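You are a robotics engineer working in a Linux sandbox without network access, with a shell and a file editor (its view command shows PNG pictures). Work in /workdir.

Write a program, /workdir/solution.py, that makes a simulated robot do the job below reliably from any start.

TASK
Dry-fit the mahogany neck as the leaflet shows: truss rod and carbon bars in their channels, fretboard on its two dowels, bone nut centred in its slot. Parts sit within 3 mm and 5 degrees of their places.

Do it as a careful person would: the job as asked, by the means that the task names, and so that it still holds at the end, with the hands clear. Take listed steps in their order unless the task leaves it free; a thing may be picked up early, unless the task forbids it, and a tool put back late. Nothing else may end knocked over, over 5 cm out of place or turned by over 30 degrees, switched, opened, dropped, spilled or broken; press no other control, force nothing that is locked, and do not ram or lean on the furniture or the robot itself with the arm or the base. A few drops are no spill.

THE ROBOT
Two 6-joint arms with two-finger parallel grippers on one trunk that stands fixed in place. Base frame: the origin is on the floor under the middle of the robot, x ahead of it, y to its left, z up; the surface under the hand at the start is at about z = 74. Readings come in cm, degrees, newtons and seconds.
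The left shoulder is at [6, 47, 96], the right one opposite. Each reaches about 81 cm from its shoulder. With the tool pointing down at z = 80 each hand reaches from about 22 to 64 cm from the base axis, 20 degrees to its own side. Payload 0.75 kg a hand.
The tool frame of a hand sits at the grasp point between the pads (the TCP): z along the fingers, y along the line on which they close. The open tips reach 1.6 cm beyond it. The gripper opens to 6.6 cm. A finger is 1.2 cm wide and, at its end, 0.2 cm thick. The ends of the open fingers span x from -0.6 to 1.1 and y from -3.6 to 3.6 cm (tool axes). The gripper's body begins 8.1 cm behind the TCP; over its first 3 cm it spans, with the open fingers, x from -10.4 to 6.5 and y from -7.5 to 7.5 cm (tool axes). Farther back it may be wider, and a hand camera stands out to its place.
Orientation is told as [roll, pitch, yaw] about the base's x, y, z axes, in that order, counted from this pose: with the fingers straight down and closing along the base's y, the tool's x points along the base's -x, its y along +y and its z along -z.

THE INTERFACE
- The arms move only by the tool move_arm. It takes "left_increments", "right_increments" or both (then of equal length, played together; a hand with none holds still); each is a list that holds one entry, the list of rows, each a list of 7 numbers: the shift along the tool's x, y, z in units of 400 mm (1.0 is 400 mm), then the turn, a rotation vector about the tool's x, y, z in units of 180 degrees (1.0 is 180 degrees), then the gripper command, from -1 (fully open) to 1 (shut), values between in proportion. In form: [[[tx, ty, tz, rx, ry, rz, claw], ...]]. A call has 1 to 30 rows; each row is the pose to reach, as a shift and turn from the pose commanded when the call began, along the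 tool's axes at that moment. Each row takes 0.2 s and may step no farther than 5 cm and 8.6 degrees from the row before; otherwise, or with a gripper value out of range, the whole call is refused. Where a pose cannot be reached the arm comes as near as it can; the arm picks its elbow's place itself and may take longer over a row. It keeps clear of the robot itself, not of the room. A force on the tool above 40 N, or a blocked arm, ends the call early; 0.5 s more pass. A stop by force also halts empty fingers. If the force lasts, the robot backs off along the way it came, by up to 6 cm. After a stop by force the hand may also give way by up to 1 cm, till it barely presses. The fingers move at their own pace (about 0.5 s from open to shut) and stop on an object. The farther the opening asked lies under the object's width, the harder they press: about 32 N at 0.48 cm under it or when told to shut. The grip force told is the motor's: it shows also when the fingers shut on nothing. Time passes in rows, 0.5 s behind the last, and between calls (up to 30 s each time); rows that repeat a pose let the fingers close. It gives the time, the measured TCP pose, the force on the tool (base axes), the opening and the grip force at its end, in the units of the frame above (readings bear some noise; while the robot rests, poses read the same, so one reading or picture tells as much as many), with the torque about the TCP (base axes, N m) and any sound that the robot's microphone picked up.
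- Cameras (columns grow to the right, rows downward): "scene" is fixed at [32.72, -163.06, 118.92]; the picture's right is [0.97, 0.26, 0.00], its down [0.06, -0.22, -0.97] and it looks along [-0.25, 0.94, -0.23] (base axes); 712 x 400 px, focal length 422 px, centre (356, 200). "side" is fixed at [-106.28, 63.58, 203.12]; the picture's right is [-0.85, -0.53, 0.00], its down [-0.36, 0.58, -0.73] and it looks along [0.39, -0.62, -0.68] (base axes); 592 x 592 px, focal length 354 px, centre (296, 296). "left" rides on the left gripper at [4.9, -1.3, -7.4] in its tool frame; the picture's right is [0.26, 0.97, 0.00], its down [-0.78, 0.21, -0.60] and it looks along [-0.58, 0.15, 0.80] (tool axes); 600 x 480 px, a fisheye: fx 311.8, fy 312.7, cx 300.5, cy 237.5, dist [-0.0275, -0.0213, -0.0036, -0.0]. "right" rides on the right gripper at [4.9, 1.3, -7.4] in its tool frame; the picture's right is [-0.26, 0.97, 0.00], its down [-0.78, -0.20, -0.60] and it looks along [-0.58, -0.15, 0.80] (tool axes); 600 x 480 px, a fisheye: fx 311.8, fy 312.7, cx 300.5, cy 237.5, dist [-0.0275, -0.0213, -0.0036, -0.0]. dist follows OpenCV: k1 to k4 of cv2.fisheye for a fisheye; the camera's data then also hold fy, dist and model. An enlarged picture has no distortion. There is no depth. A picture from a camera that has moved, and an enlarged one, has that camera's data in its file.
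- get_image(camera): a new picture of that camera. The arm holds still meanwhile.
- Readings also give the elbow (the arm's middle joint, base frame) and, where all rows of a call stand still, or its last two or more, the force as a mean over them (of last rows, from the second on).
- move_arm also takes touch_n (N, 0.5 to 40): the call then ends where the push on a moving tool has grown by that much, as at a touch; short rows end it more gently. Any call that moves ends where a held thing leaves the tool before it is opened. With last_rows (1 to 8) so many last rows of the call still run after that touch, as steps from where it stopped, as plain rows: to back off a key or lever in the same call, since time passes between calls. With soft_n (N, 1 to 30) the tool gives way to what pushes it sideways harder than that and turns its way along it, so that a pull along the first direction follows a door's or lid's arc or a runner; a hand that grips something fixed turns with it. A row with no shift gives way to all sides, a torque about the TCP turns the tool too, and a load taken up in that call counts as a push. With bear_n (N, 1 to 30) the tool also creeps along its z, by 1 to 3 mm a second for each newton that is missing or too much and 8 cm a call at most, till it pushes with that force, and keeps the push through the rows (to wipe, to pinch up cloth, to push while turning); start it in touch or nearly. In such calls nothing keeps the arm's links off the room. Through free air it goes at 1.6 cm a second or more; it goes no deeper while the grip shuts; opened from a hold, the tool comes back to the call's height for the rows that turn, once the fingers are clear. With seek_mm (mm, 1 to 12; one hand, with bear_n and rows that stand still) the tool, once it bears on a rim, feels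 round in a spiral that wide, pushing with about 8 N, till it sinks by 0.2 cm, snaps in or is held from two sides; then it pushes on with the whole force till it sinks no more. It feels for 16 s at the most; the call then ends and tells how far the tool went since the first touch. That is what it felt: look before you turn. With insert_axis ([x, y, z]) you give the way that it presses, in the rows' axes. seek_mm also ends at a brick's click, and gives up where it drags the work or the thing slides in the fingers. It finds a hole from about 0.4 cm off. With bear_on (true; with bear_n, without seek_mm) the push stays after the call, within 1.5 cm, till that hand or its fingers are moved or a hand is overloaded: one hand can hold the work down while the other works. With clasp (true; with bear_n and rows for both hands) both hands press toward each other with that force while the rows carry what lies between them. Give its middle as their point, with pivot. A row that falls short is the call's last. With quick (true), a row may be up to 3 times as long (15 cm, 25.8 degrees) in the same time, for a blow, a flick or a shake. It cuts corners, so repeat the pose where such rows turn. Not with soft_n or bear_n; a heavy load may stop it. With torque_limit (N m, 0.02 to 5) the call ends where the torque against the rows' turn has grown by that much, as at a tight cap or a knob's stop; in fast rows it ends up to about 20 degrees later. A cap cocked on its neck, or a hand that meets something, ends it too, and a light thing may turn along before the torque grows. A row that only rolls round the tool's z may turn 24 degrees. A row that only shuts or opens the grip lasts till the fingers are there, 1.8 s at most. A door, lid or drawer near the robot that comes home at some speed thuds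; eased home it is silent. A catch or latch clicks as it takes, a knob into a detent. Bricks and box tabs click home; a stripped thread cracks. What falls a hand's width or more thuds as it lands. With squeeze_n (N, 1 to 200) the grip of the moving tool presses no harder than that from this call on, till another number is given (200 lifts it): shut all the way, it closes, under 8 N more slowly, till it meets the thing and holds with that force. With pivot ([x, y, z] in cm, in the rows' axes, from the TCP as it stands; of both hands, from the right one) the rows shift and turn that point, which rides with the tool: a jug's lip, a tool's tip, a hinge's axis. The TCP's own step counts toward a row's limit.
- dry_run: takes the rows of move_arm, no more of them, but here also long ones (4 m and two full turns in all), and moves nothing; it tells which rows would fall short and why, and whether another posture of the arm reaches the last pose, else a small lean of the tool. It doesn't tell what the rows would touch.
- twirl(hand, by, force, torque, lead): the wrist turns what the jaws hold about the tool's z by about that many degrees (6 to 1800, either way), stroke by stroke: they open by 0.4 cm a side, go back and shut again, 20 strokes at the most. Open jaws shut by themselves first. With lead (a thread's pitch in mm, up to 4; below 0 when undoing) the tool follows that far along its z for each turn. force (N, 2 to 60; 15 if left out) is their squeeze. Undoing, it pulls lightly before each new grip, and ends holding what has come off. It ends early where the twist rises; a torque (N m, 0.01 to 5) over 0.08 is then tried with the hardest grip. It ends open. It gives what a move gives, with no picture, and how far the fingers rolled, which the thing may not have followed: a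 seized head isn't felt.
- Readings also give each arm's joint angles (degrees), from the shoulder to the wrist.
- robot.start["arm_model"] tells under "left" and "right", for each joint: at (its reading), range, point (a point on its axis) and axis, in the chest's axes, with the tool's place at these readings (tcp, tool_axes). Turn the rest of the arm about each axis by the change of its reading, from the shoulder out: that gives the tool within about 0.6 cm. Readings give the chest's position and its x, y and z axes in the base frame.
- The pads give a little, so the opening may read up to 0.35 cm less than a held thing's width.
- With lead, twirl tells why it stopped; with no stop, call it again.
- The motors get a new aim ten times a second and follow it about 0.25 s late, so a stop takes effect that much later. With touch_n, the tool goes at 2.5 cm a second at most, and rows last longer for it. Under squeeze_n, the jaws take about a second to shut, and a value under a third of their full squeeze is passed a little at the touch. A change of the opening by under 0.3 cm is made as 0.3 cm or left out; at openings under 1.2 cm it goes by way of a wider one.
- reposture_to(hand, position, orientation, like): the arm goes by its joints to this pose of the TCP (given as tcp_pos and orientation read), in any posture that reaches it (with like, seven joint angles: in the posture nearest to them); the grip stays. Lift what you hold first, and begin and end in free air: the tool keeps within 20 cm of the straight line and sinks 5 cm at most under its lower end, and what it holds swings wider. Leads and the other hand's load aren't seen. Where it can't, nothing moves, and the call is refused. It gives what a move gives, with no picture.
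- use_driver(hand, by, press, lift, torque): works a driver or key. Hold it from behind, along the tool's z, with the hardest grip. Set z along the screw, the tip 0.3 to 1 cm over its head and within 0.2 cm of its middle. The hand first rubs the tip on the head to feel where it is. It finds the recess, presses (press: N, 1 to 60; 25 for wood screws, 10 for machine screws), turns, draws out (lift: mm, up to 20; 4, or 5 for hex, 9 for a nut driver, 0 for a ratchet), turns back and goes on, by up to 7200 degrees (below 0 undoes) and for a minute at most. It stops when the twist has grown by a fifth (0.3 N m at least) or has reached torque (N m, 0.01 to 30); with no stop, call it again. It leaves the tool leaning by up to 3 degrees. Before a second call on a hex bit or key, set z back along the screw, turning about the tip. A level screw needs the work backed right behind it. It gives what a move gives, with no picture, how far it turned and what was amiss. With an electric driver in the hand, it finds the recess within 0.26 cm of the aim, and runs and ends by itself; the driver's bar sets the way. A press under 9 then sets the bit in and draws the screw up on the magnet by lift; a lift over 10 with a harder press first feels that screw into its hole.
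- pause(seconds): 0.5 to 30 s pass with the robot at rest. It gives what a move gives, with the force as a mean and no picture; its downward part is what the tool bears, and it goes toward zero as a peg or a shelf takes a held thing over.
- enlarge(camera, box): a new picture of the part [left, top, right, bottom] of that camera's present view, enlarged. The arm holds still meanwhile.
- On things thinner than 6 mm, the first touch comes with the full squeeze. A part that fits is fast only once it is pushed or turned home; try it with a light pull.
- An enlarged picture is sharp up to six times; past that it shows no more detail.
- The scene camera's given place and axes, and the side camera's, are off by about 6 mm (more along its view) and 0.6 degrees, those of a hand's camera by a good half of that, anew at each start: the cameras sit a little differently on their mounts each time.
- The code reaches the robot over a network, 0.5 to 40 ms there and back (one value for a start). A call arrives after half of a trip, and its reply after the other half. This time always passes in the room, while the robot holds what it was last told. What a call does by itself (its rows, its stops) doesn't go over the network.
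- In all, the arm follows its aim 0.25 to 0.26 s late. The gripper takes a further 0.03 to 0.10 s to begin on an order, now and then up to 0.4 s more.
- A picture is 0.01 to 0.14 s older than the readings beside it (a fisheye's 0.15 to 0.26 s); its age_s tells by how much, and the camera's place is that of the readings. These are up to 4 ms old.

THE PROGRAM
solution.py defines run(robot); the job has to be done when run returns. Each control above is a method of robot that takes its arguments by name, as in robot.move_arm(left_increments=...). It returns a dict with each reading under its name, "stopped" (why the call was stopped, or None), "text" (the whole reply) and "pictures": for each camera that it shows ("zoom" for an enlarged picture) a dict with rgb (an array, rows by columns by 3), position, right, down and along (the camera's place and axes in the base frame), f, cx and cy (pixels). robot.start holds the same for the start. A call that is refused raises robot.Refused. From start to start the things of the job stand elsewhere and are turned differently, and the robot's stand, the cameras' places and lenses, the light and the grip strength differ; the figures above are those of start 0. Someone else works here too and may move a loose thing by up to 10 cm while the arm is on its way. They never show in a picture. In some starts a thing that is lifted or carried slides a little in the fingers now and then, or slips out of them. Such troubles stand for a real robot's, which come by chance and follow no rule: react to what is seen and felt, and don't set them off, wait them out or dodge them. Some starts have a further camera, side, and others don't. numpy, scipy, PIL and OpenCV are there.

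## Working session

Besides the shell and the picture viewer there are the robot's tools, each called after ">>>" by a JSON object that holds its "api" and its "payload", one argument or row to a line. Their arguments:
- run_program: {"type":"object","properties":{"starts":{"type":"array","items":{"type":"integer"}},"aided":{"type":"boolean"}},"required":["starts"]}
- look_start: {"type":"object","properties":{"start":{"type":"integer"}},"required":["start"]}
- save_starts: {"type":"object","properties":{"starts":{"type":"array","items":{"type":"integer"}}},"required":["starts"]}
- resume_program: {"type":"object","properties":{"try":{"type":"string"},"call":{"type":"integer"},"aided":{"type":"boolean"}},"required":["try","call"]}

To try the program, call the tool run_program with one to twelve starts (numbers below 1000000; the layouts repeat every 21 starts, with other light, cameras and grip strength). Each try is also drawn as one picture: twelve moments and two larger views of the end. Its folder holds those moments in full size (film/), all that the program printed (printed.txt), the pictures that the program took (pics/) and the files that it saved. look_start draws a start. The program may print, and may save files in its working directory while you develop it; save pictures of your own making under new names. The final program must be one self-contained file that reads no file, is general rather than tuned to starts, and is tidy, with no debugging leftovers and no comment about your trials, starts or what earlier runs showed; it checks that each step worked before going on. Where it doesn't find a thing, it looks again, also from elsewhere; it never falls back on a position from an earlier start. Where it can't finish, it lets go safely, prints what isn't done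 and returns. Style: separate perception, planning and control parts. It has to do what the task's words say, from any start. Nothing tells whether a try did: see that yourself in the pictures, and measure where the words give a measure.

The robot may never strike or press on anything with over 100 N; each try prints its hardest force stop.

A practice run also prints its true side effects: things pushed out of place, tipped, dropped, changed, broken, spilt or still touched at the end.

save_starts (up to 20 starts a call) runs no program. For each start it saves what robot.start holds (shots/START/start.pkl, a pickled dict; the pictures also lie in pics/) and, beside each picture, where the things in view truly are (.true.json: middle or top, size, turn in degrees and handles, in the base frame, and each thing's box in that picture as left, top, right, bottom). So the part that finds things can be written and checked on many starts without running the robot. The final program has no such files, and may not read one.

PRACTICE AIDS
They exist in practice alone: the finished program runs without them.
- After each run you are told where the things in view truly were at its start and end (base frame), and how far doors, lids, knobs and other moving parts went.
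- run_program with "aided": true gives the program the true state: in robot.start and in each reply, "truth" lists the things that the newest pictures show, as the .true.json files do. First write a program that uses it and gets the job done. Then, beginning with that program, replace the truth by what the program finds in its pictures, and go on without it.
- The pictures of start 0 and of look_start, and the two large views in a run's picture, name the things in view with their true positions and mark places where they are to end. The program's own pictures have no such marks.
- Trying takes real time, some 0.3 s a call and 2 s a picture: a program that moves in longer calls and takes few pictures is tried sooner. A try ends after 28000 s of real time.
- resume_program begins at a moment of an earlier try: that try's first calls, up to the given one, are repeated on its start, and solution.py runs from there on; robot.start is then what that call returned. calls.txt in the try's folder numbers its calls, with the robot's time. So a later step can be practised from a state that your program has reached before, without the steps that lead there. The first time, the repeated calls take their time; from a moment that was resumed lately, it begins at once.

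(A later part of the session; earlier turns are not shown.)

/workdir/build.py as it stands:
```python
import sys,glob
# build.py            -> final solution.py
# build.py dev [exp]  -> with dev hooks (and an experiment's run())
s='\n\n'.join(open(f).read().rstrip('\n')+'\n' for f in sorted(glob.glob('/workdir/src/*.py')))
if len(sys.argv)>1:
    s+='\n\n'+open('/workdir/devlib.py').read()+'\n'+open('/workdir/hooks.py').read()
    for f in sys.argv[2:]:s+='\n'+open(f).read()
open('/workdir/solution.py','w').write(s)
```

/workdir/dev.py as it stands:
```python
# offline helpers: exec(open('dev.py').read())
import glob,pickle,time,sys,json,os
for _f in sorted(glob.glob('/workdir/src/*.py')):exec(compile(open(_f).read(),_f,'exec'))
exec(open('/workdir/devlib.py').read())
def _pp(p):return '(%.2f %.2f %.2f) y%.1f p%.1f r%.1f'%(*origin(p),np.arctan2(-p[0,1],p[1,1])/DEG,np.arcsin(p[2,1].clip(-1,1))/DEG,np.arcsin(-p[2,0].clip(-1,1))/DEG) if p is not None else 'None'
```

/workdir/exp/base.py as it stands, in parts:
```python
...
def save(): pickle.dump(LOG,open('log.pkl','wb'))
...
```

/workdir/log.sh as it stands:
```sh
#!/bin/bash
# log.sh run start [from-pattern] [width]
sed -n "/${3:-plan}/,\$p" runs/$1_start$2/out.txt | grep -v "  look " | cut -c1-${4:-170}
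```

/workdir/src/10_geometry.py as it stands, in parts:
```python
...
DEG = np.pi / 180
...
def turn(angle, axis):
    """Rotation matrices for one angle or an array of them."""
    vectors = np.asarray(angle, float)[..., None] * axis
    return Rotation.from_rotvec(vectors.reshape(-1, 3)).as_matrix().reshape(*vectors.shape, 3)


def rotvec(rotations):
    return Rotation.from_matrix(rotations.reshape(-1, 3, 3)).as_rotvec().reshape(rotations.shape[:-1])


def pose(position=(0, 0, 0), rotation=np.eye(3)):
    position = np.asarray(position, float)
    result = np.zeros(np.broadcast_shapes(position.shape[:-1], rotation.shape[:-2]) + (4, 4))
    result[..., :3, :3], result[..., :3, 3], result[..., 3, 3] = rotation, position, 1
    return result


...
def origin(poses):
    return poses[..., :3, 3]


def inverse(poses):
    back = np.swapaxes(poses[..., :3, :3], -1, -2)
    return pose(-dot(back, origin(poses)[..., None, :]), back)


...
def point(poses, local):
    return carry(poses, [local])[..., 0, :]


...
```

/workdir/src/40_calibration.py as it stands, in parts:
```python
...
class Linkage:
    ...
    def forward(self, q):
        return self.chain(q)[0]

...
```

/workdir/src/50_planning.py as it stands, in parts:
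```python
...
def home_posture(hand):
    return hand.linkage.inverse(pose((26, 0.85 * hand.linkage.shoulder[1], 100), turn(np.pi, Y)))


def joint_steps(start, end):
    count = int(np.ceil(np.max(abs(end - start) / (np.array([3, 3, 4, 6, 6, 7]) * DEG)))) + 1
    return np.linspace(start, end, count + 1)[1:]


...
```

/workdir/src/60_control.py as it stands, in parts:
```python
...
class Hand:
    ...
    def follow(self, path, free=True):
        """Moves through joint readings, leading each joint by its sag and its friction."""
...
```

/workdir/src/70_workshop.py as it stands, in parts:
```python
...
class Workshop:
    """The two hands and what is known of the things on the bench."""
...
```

```bash
cd /workdir; ./log.sh 024 3 "plan nut" 220 | grep -v "cand\|found\|inspect\|land" | head -20; ls runs/024_start3; grep -n "reach" runs/024_start3/calls.txt | head; cat exp/infl.py
```

```text
[170 c550 752s] plan nut right cost 2.0 tip [0 0.4 0.51] z [0 0.62 -0.79] y [1 0 0] q [80 62 57 -53 51 -123] [54 48 77 -45 43 -91] to (0.00 15.28 3.40) y-90.0
[171 c555 763s] HALT right  [-0.6, -7.4, 6.0] ['right hand out of reach, approached as far as the arm can'] tip [-19.33 34.93 8.83]
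Setback: the right arm stopped: right hand out of reach, approached as far as the arm can.
[198 c654 881s] plan nut right cost 2.1 tip [0 0.4 0.51] z [0 0.62 -0.79] y [1 0 0] q [80 64 53 -50 55 -127] [54 48 77 -45 44 -91] to (0.00 15.28 3.40) y-90.0
[199 c658 886s] HALT right  [-1.6, -11.3, 7.8] ['right hand out of reach, approached as far as the arm can'] tip [-15.82 32.11 7.92]
Setback: the right arm stopped: right hand out of reach, approached as far as the arm can.
Not fitted: nut.
[199 c662 890s] END
calls.txt
dbg
film
film.png
out.txt
pics
printed.txt
solution.py
exec(open('/workdir/dev.py').read())
def _pp(p):return '(%.2f %.2f %.2f) y%.2f p%.2f r%.2f'%(*origin(p),np.arctan2(-p[0,1],p[1,1])/DEG,np.arcsin(p[2,1].clip(-1,1))/DEG,np.arcsin(-p[2,0].clip(-1,1))/DEG)
run=sys.argv[1]
for n in map(int,sys.argv[2:]):
    V,p,k,S=load_dbg(run,n);G=[]
    for v in V:
        if v.picture.get('model')=='fisheye':G.append([])
        G[-1].append(v)
    I=[]
    for g in G:
        keep=[v.screens for v in g]
        for v in g:v.screens=[s.grown(.06) for s in v.screens if not(abs(s.corners[:,0]).max()<5.1 and s.corners[:,2].min()<1 and s.corners[:,2].max()<3.2)]+[s.grown(.06) for s in k.shape.solids_at(p)]
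        f=fit_shape(g,NECK,np.eye(4),spread(.2,.4),narrowing(.15),g[0].eye)
        for v,s in zip(g,keep):v.screens=s
        I.append(f.information)
        fb=fit_shape(g,k.shape,p,k.doubt,narrowing(.5))
        C=repivoted(np.linalg.inv(f.information+np.diag(spread(3,6)**-2)),origin(p)-g[0].eye)
        print('   look',g[0].eye.round(0),'n %d/%d'%(f.count,f.cross_count),'sd',tw(np.sqrt(np.diag(C))),'alone',_pp(fb.place),'%.2f'%fb.quality)
    for inf in(0,4,16,64):
        for g,i in zip(G,I):
            for v in g:v.doubt=repivoted(np.linalg.inv(i/inf+np.diag(spread(.15,.3)**-2)),-g[0].eye) if inf else np.zeros((6,6))
        f=fit_shape(V,k.shape,p,k.doubt,narrowing(.5))
        print(n,inf,_pp(f.place),'q %.2f/%d'%(f.quality,f.count))
```

```bash
cd /workdir; python3 -c "
import pickle
s=pickle.load(open('shots/3/start.pkl','rb'))
for k in('left','right'):print(k,s['arm_model'][k]['range'],s['arm_model'][k]['at'])
"; sed -n '553,557p;656,659p' runs/024_start3/calls.txt | cut -c1-400; sed -n '/^\[170/,/^\[172/p' runs/024_start3/out.txt | cut -c1-200
```

```text
left [[-175.0, 175.0], [-104.0, 70.0], [0.0, 0.0], [2.0, 178.0], [-175.0, 175.0], [-105.0, 126.0], [-175.0, 175.0]] [56.97, 40.55, 0.0, 47.8, 0.09, 93.13, 56.62]
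right [[-175.0, 175.0], [-104.0, 70.0], [0.0, 0.0], [2.0, 178.0], [-175.0, 175.0], [-105.0, 126.0], [-175.0, 175.0]] [23.4, -0.09, 0.0, 98.61, 0.13, 82.62, 23.18]
553 780.3 s move_arm
554 786.8 s move_arm
555 790.5 s move_arm
556 791.2 s move_arm
557 797.8 s move_arm
656 941.3 s move_arm
657 948.0 s move_arm
658 948.7 s move_arm
659 949.4 s move_arm
[170 c550 752s] plan nut right cost 2.0 tip [0 0.4 0.51] z [0 0.62 -0.79] y [1 0 0] q [80 62 57 -53 51 -123] [54 48 77 -45 43 -91] to (0.00 15.28 3.40) y-90.0
[171 c555 763s] HALT right  [-0.6, -7.4, 6.0] ['right hand out of reach, approached as far as the arm can'] tip [-19.33 34.93 8.83]
Setback: the right arm stopped: right hand out of reach, approached as far as the arm can.
[172 c566 775s]   look right n3 sup 1.00/444 x 1.00/40 d [ 0.06  0.02 -0.02 -0.    0.25 -0.03] [0.19] eye [ -1. -26.  26.]
```

View /workdir/start0/pics/000_scene.png

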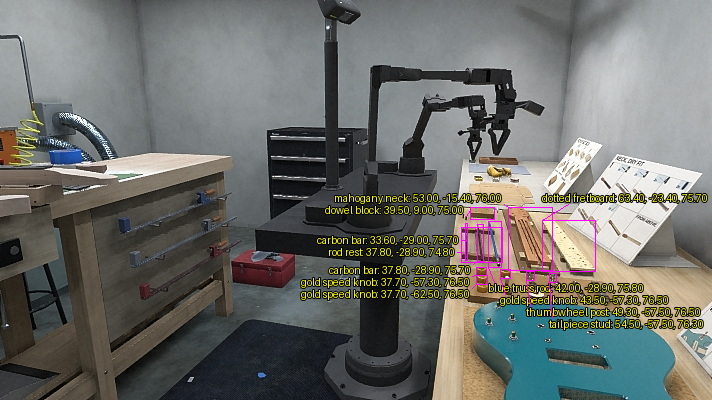

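View /workdir/start0/pics/000_side.png

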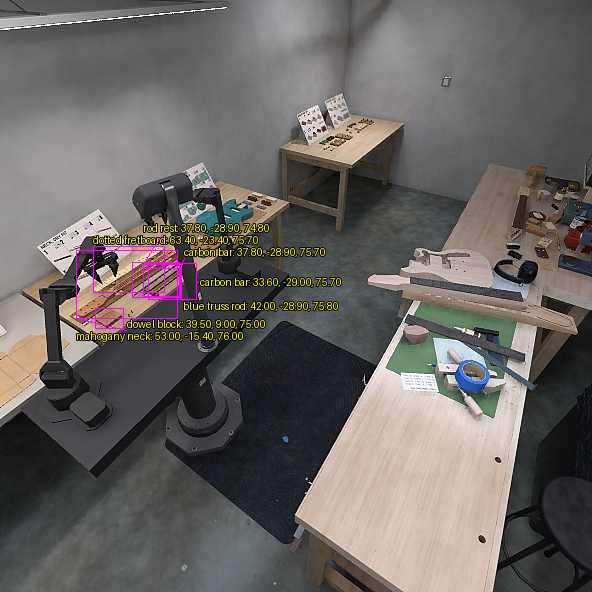

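```bash
cd /workdir; cat > exp/dry.py <<'EOF'
def run(robot):
    W=Workshop(robot);R,L=W.hands
    for h in W.hands:
        h.follow(joint_steps(h.q,home_posture(h)))
    def dry(h,q):
        s=inverse(h.command)@h.linkage.forward(np.array(q)*DEG)
        row=[*(origin(s)/40),*(rotvec(s[:3,:3])/np.pi),-1]
        r=robot.dry_run(**{h.side+'_increments':[[list(map(float,row))]]})
        return r['text']
    for q in ([80,62,57,-53,51,-123],[80,64,53,-50,55,-127],[80,55,57,-53,51,-123],[75,62,57,-53,51,-123],[70,62,57,-53,51,-123],[85,50,70,-53,51,-123],[90,50,70,0,60,0],[80,62,57,0,61,0],[80,62,57,-53,51,0]):
        print(q,origin(R.linkage.forward(np.array(q)*DEG)).round(1),dry(R,q))
EOF
python3 build.py dev exp/dry.py
```

```text
(no output)
```

>>> {"api": "run_program", "payload": {
  "starts": [3]
}}

```text
start 3: the program ran to its end; ended at 8 s after 11 calls; force stops 0; side effects: none; picture: runs/025_start3/film.png
truly, at the start (base frame, cm): blue truss rod middle [37.6, -26.8, 75.8], turned -83.0 degrees; carbon bar middle [29.3, -27.8, 75.7], turned -83.0 degrees; carbon bar middle [33.5, -27.3, 75.7], turned -83.0 degrees; dotted fretboard middle [60.4, -31.2, 75.7], turned -87.0 degrees; black dowel middle [53.9, -1.7, 74.9], turned -90.0 degrees; black dowel middle [41.4, 2.2, 74.9], turned 89.0 degrees; bone top nut middle [29.3, 12.9, 74.6], turned 49.0 degrees; dowel block middle [34.5, 4.0, 75.0], turned -90.0 degrees; rod rest middle [33.5, -27.3, 74.8], turned -83.0 degrees; mahogany neck middle [48.0, -20.4, 76.0], turned -90.0 degrees; brown pickup box lid flap middle [44.5, 26.2, 74.1], turned to 0.0 degrees (shut 90.0, open 0.0); fretboard rest middle [60.4, -31.2, 74.7], turned -87.0 degrees; gold speed knob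 middle [38.5, -62.3, 76.5], turned 90.0 degrees; gold speed knob middle [32.7, -62.3, 76.5], turned 90.0 degrees; thumbwheel post middle [44.3, -62.5, 76.5], turned 90.0 degrees; brown pickup box right lid wing middle [33.3, 35.7, 74.1], turned to 0.0 degrees (shut 90.0, open 0.0)
truly, at the end (base frame, cm): blue truss rod middle [37.6, -26.8, 75.8], turned -83.0 degrees; carbon bar middle [29.3, -27.8, 75.7], turned -83.0 degrees; carbon bar middle [33.5, -27.3, 75.7], turned -83.0 degrees; dotted fretboard middle [60.4, -31.2, 75.7], turned -87.0 degrees; black dowel middle [53.9, -1.7, 74.9], turned -90.0 degrees; black dowel middle [41.4, 2.2, 74.9], turned 89.0 degrees; bone top nut middle [29.3, 12.9, 74.6], turned 49.0 degrees; brown pickup box right lid wing middle [33.3, 35.7, 74.1], turned to 0.0 degrees (shut 90.0, open 0.0); brown pickup box right back ear middle [32.2, 46.4, 74.1], turned to 0.0 degrees (shut 90.0, open 0.0); rod rest middle [33.5, -27.3, 74.8], turned -83.0 degrees; brown pickup box right side middle [32.2, 57.2, 74.1], turned to 0.0 degrees (shut 90.0, open 0.0); brown pickup box lid middle [44.5, 36.0, 74.1], turned to 0.0 degrees (shut 90.0, open 0.0); brown pickup box back wall middle [44.5, 46.3, 74.1], turned to -0.0 degrees (shut 90.0, open 0.0); gold speed knob middle [32.7, -62.3, 76.5], turned 90.0 degrees; gold speed knob middle [38.5, -62.3, 76.5], turned 90.0 degrees; brown pickup box lid flap middle [44.5, 26.2, 74.1], turned to 0.0 degrees (shut 90.0, open 0.0)
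truly, parts that move: brown pickup box lid flap turns from 90 (shut) to 0 (open) degrees: 0 at the start, 0 to 0 on the way, 0 at the end; brown pickup box right lid wing turns from 90 (shut) to 0 (open) degrees: 0 at the start, 0 to 0 on the way, 0 at the end; brown pickup box right back ear turns from 90 (shut) to 0 (open) degrees: 0 at the start, 0 to 0 on the way, 0 at the end; brown pickup box right side turns from 90 (shut) to 0 (open) degrees: 0 at the start, 0 to 0 on the way, 0 at the end; brown pickup box lid turns from 90 (shut) to 0 (open) degrees: 0 at the start, 0 to 0 on the way, 0 at the end; brown pickup box back wall turns from 90 (shut) to 0 (open) degrees: -0 at the start, -0 to -0 on the way, -0 at the end
```

```bash
cd /workdir; cat runs/025_start3/out.txt | cut -c1-600
```

```text
[80, 62, 57, -53, 51, -123] [29.  11.9 76. ] right hand would fall short: row 1 (row 1: joint 6 at its end (1 is at the shoulder); short by 21.5 cm and 49.0 degrees; no clear posture reaches the last pose from here; it does with the tool turned by [5.0, 11.0, 9.0] degrees about the base axes)
[80, 64, 53, -50, 55, -127] [29.1 11.6 75.6] right hand would fall short: row 1 (row 1: joint 6 at its end (1 is at the shoulder); short by 21.5 cm and 50.0 degrees; no clear posture reaches the last pose from here; it does with the tool turned by [6.0, 11.0, 8.0] degrees about the base axes)
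[80, 55, 57, -53, 51, -123] [29.3 13.8 83.7] right hand would fall short: row 1 (row 1: joint 6 at its end (1 is at the shoulder); short by 19.4 cm and 46.0 degrees; another posture of the arm reaches the last pose)
[75, 62, 57, -53, 51, -123] [34.   9.7 76. ] right hand would fall short: row 1 (row 1: joint 6 at its end (1 is at the shoulder); short by 20.8 cm and 50.0 degrees; another posture of the arm reaches the last pose)
[70, 62, 57, -53, 51, -123] [38.8  7.  76. ] right hand would fall short: row 1 (row 1: joint 6 at its end (1 is at the shoulder); short by 20.2 cm and 52.0 degrees; another posture of the arm reaches the last pose)
[85, 50, 70, -53, 51, -123] [23.5 10.7 81.3] right hand would fall short: row 1 (row 1: joint 6 at its end (1 is at the shoulder); short by 19.3 cm and 45.0 degrees; no clear posture reaches the last pose from here)
[90, 50, 70, 0, 60, 0] [ 6.   5.8 75.7] right hand would fall short: row 1 (row 1: the arm would meet the robot's body; short by 21.3 cm and 34.0 degrees; no clear posture reaches the last pose from here)
[80, 62, 57, 0, 61, 0] [15.6  7.7 70.3] right hand would fall short: row 1 (row 1: the arm would meet the robot's body; short by 26.9 cm and 37.0 degrees; no clear posture reaches the last pose from here)
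[80, 62, 57, -53, 51, 0] [29.  11.9 76. ] right hand would fall short: row 1 (row 1: the arm would meet the robot's body; short by 11.8 cm and 24.0 degrees; no clear posture reaches the last pose from here; it does with the tool turned by [3.0, 13.0, 7.0] degrees about the base axes)
```

```bash
cd /workdir; cat > exp/dry.py <<'EOF'
def run(robot):
    W=Workshop(robot);R,L=W.hands
    for h in W.hands:
        h.follow(joint_steps(h.q,home_posture(h)))
    h=R
    def dry(h,T):
        s=inverse(h.command)@np.array(T)
        rows=np.column_stack([origin(s)/40,rotvec(s[:,:3,:3])/np.pi,-np.ones(len(s))])
        r=robot.dry_run(**{h.side+'_increments':[rows.tolist()]})
        return r['text']
    h.follow(joint_steps(h.q,h.linkage.inverse(pose((42,-15,98),turn(np.pi,Y)))))
    for yaw,lean in((0,0),(90,0),(180,0),(0,40),(90,40),(160,40)):
      for z in(76,82,88,94):
        Rm=turn(-lean*DEG,Y)@turn(yaw*DEG,Z)@turn(np.pi,Y)
        T=[pose((42,-15,98),turn(-lean*DEG,Y)@turn(yaw/2*DEG,Z)@turn(np.pi,Y)),pose((42,-15,z),Rm),pose((12,-15,z),Rm)]
        print(yaw,lean,z,dry(h,T)[:200])
EOF
python3 build.py dev exp/dry.py; python3 -c "
from PIL import Image
im=Image.open('/workdir/shots/0/pics/000_scene.png') if __import__('os').path.exists('/workdir/shots/0/pics/000_scene.png') else Image.open('/workdir/start0/pics/000_scene.png')
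im.crop((240,120,500,300)).resize((1040,720),Image.BICUBIC).point(lambda v:min(255,int(v*2))).save('/workdir/v/a.png')"
```

```text
(no output)
```

>>> {"api": "run_program", "payload": {
  "starts": [3]
}}

```text
start 3: the program ran to its end; ended at 12 s after 27 calls; force stops 0; side effects: none; picture: runs/026_start3/film.png
truly, at the start (base frame, cm): blue truss rod middle [37.6, -26.8, 75.8], turned -83.0 degrees; carbon bar middle [29.3, -27.8, 75.7], turned -83.0 degrees; carbon bar middle [33.5, -27.3, 75.7], turned -83.0 degrees; dotted fretboard middle [60.4, -31.2, 75.7], turned -87.0 degrees; black dowel middle [53.9, -1.7, 74.9], turned -90.0 degrees; black dowel middle [41.4, 2.2, 74.9], turned 89.0 degrees; bone top nut middle [29.3, 12.9, 74.6], turned 49.0 degrees; dowel block middle [34.5, 4.0, 75.0], turned -90.0 degrees; rod rest middle [33.5, -27.3, 74.8], turned -83.0 degrees; mahogany neck middle [48.0, -20.4, 76.0], turned -90.0 degrees; brown pickup box lid flap middle [44.5, 26.2, 74.1], turned to 0.0 degrees (shut 90.0, open 0.0); fretboard rest middle [60.4, -31.2, 74.7], turned -87.0 degrees; gold speed knob middle [38.5, -62.3, 76.5], turned 90.0 degrees; gold speed knob middle [32.7, -62.3, 76.5], turned 90.0 degrees; thumbwheel post middle [44.3, -62.5, 76.5], turned 90.0 degrees; brown pickup box right lid wing middle [33.3, 35.7, 74.1], turned to 0.0 degrees (shut 90.0, open 0.0)
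truly, at the end (base frame, cm): blue truss rod middle [37.6, -26.8, 75.8], turned -83.0 degrees; carbon bar middle [29.3, -27.8, 75.7], turned -83.0 degrees; carbon bar middle [33.5, -27.3, 75.7], turned -83.0 degrees; dotted fretboard middle [60.4, -31.2, 75.7], turned -87.0 degrees; black dowel middle [53.9, -1.7, 74.9], turned -90.0 degrees; black dowel middle [41.4, 2.2, 74.9], turned 89.0 degrees; bone top nut middle [29.3, 12.9, 74.6], turned 49.0 degrees; mahogany neck middle [48.0, -20.4, 76.0], turned -90.0 degrees; rod rest middle [33.5, -27.3, 74.8], turned -83.0 degrees; brown pickup box right back ear middle [32.2, 46.4, 74.1], turned to 0.0 degrees (shut 90.0, open 0.0); brown pickup box right lid wing middle [33.3, 35.7, 74.1], turned to 0.0 degrees (shut 90.0, open 0.0); dowel block middle [34.5, 4.0, 75.0], turned -90.0 degrees; brown pickup box right side middle [32.2, 57.2, 74.1], turned to 0.0 degrees (shut 90.0, open 0.0); brown pickup box lid middle [44.5, 36.0, 74.1], turned to 0.0 degrees (shut 90.0, open 0.0); brown pickup box back wall middle [44.5, 46.3, 74.1], turned to -0.0 degrees (shut 90.0, open 0.0); fretboard rest middle [60.4, -31.2, 74.7], turned -87.0 degrees
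truly, parts that move: brown pickup box lid flap turns from 90 (shut) to 0 (open) degrees: 0 at the start, 0 to 0 on the way, 0 at the end; brown pickup box right lid wing turns from 90 (shut) to 0 (open) degrees: 0 at the start, 0 to 0 on the way, 0 at the end; brown pickup box right back ear turns from 90 (shut) to 0 (open) degrees: 0 at the start, 0 to 0 on the way, 0 at the end; brown pickup box right side turns from 90 (shut) to 0 (open) degrees: 0 at the start, 0 to 0 on the way, 0 at the end; brown pickup box lid turns from 90 (shut) to 0 (open) degrees: 0 at the start, 0 to 0 on the way, 0 at the end; brown pickup box back wall turns from 90 (shut) to 0 (open) degrees: -0 at the start, -0 to -0 on the way, -0 at the end
```

```bash
cd /workdir; cat runs/026_start3/out.txt | sed 's/right hand would fall short: //' | cut -c1-150
```

```text
0 0 76 row 3 (row 3: the arm would meet the robot's body; short by 11.0 cm and 0.0 degrees; no clear posture reaches the last pose from here)
0 0 82 row 3 (row 3: the arm would meet the robot's body; short by 6.7 cm and 0.0 degrees; no clear posture reaches the last pose from here)
0 0 88 every row is in reach
0 0 94 every row is in reach
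90 0 76 row 3 (row 3: the arm would meet the robot's body; short by 11.5 cm and 0.0 degrees; no clear posture reaches the last pose from here)
90 0 82 row 3 (row 3: the arm would meet the robot's body; short by 10.1 cm and 0.0 degrees; no clear posture reaches the last pose from here)
90 0 88 every row is in reach
90 0 94 every row is in reach
180 0 76 row 2, 3 (row 2: joint 6 at its end (1 is at the shoulder); short by 3.7 cm and 45.0 degrees; no clear posture reaches the last pose from her
180 0 82 row 2, 3 (row 2: joint 6 at its end (1 is at the shoulder); short by 2.7 cm and 45.0 degrees; no clear posture reaches the last pose from her
180 0 88 row 2, 3 (row 2: joint 6 at its end (1 is at the shoulder); short by 1.7 cm and 45.0 degrees; another posture of the arm reaches the last pos
180 0 94 row 2, 3 (row 2: joint 6 at its end (1 is at the shoulder); short by 0.7 cm and 46.0 degrees; another posture of the arm reaches the last pos
0 40 76 row 3 (row 3: the arm would meet the robot's body; short by 15.5 cm and 0.0 degrees; no clear posture reaches the last pose from here)
0 40 82 row 3 (row 3: the arm would meet the robot's body; short by 8.5 cm and 0.0 degrees; no clear posture reaches the last pose from here)
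0 40 88 every row is in reach
0 40 94 every row is in reach
90 40 76 row 3 (row 3: the arm would meet the robot's body; short by 17.5 cm and 0.0 degrees; no clear posture reaches the last pose from here)
90 40 82 row 3 (row 3: the arm would meet the robot's body; short by 16.1 cm and 0.0 degrees; no clear posture reaches the last pose from here)
90 40 88 every row is in reach
90 40 94 every row is in reach
160 40 76 row 3 (row 3: the arm would meet the robot's body; short by 21.4 cm and 0.0 degrees; no clear posture reaches the last pose from here)
160 40 82 row 3 (row 3: the arm would meet the robot's body; short by 20.2 cm and 0.0 degrees; no clear posture reaches the last pose from here)
160 40 88 every row is in reach
160 40 94 every row is in reach
```

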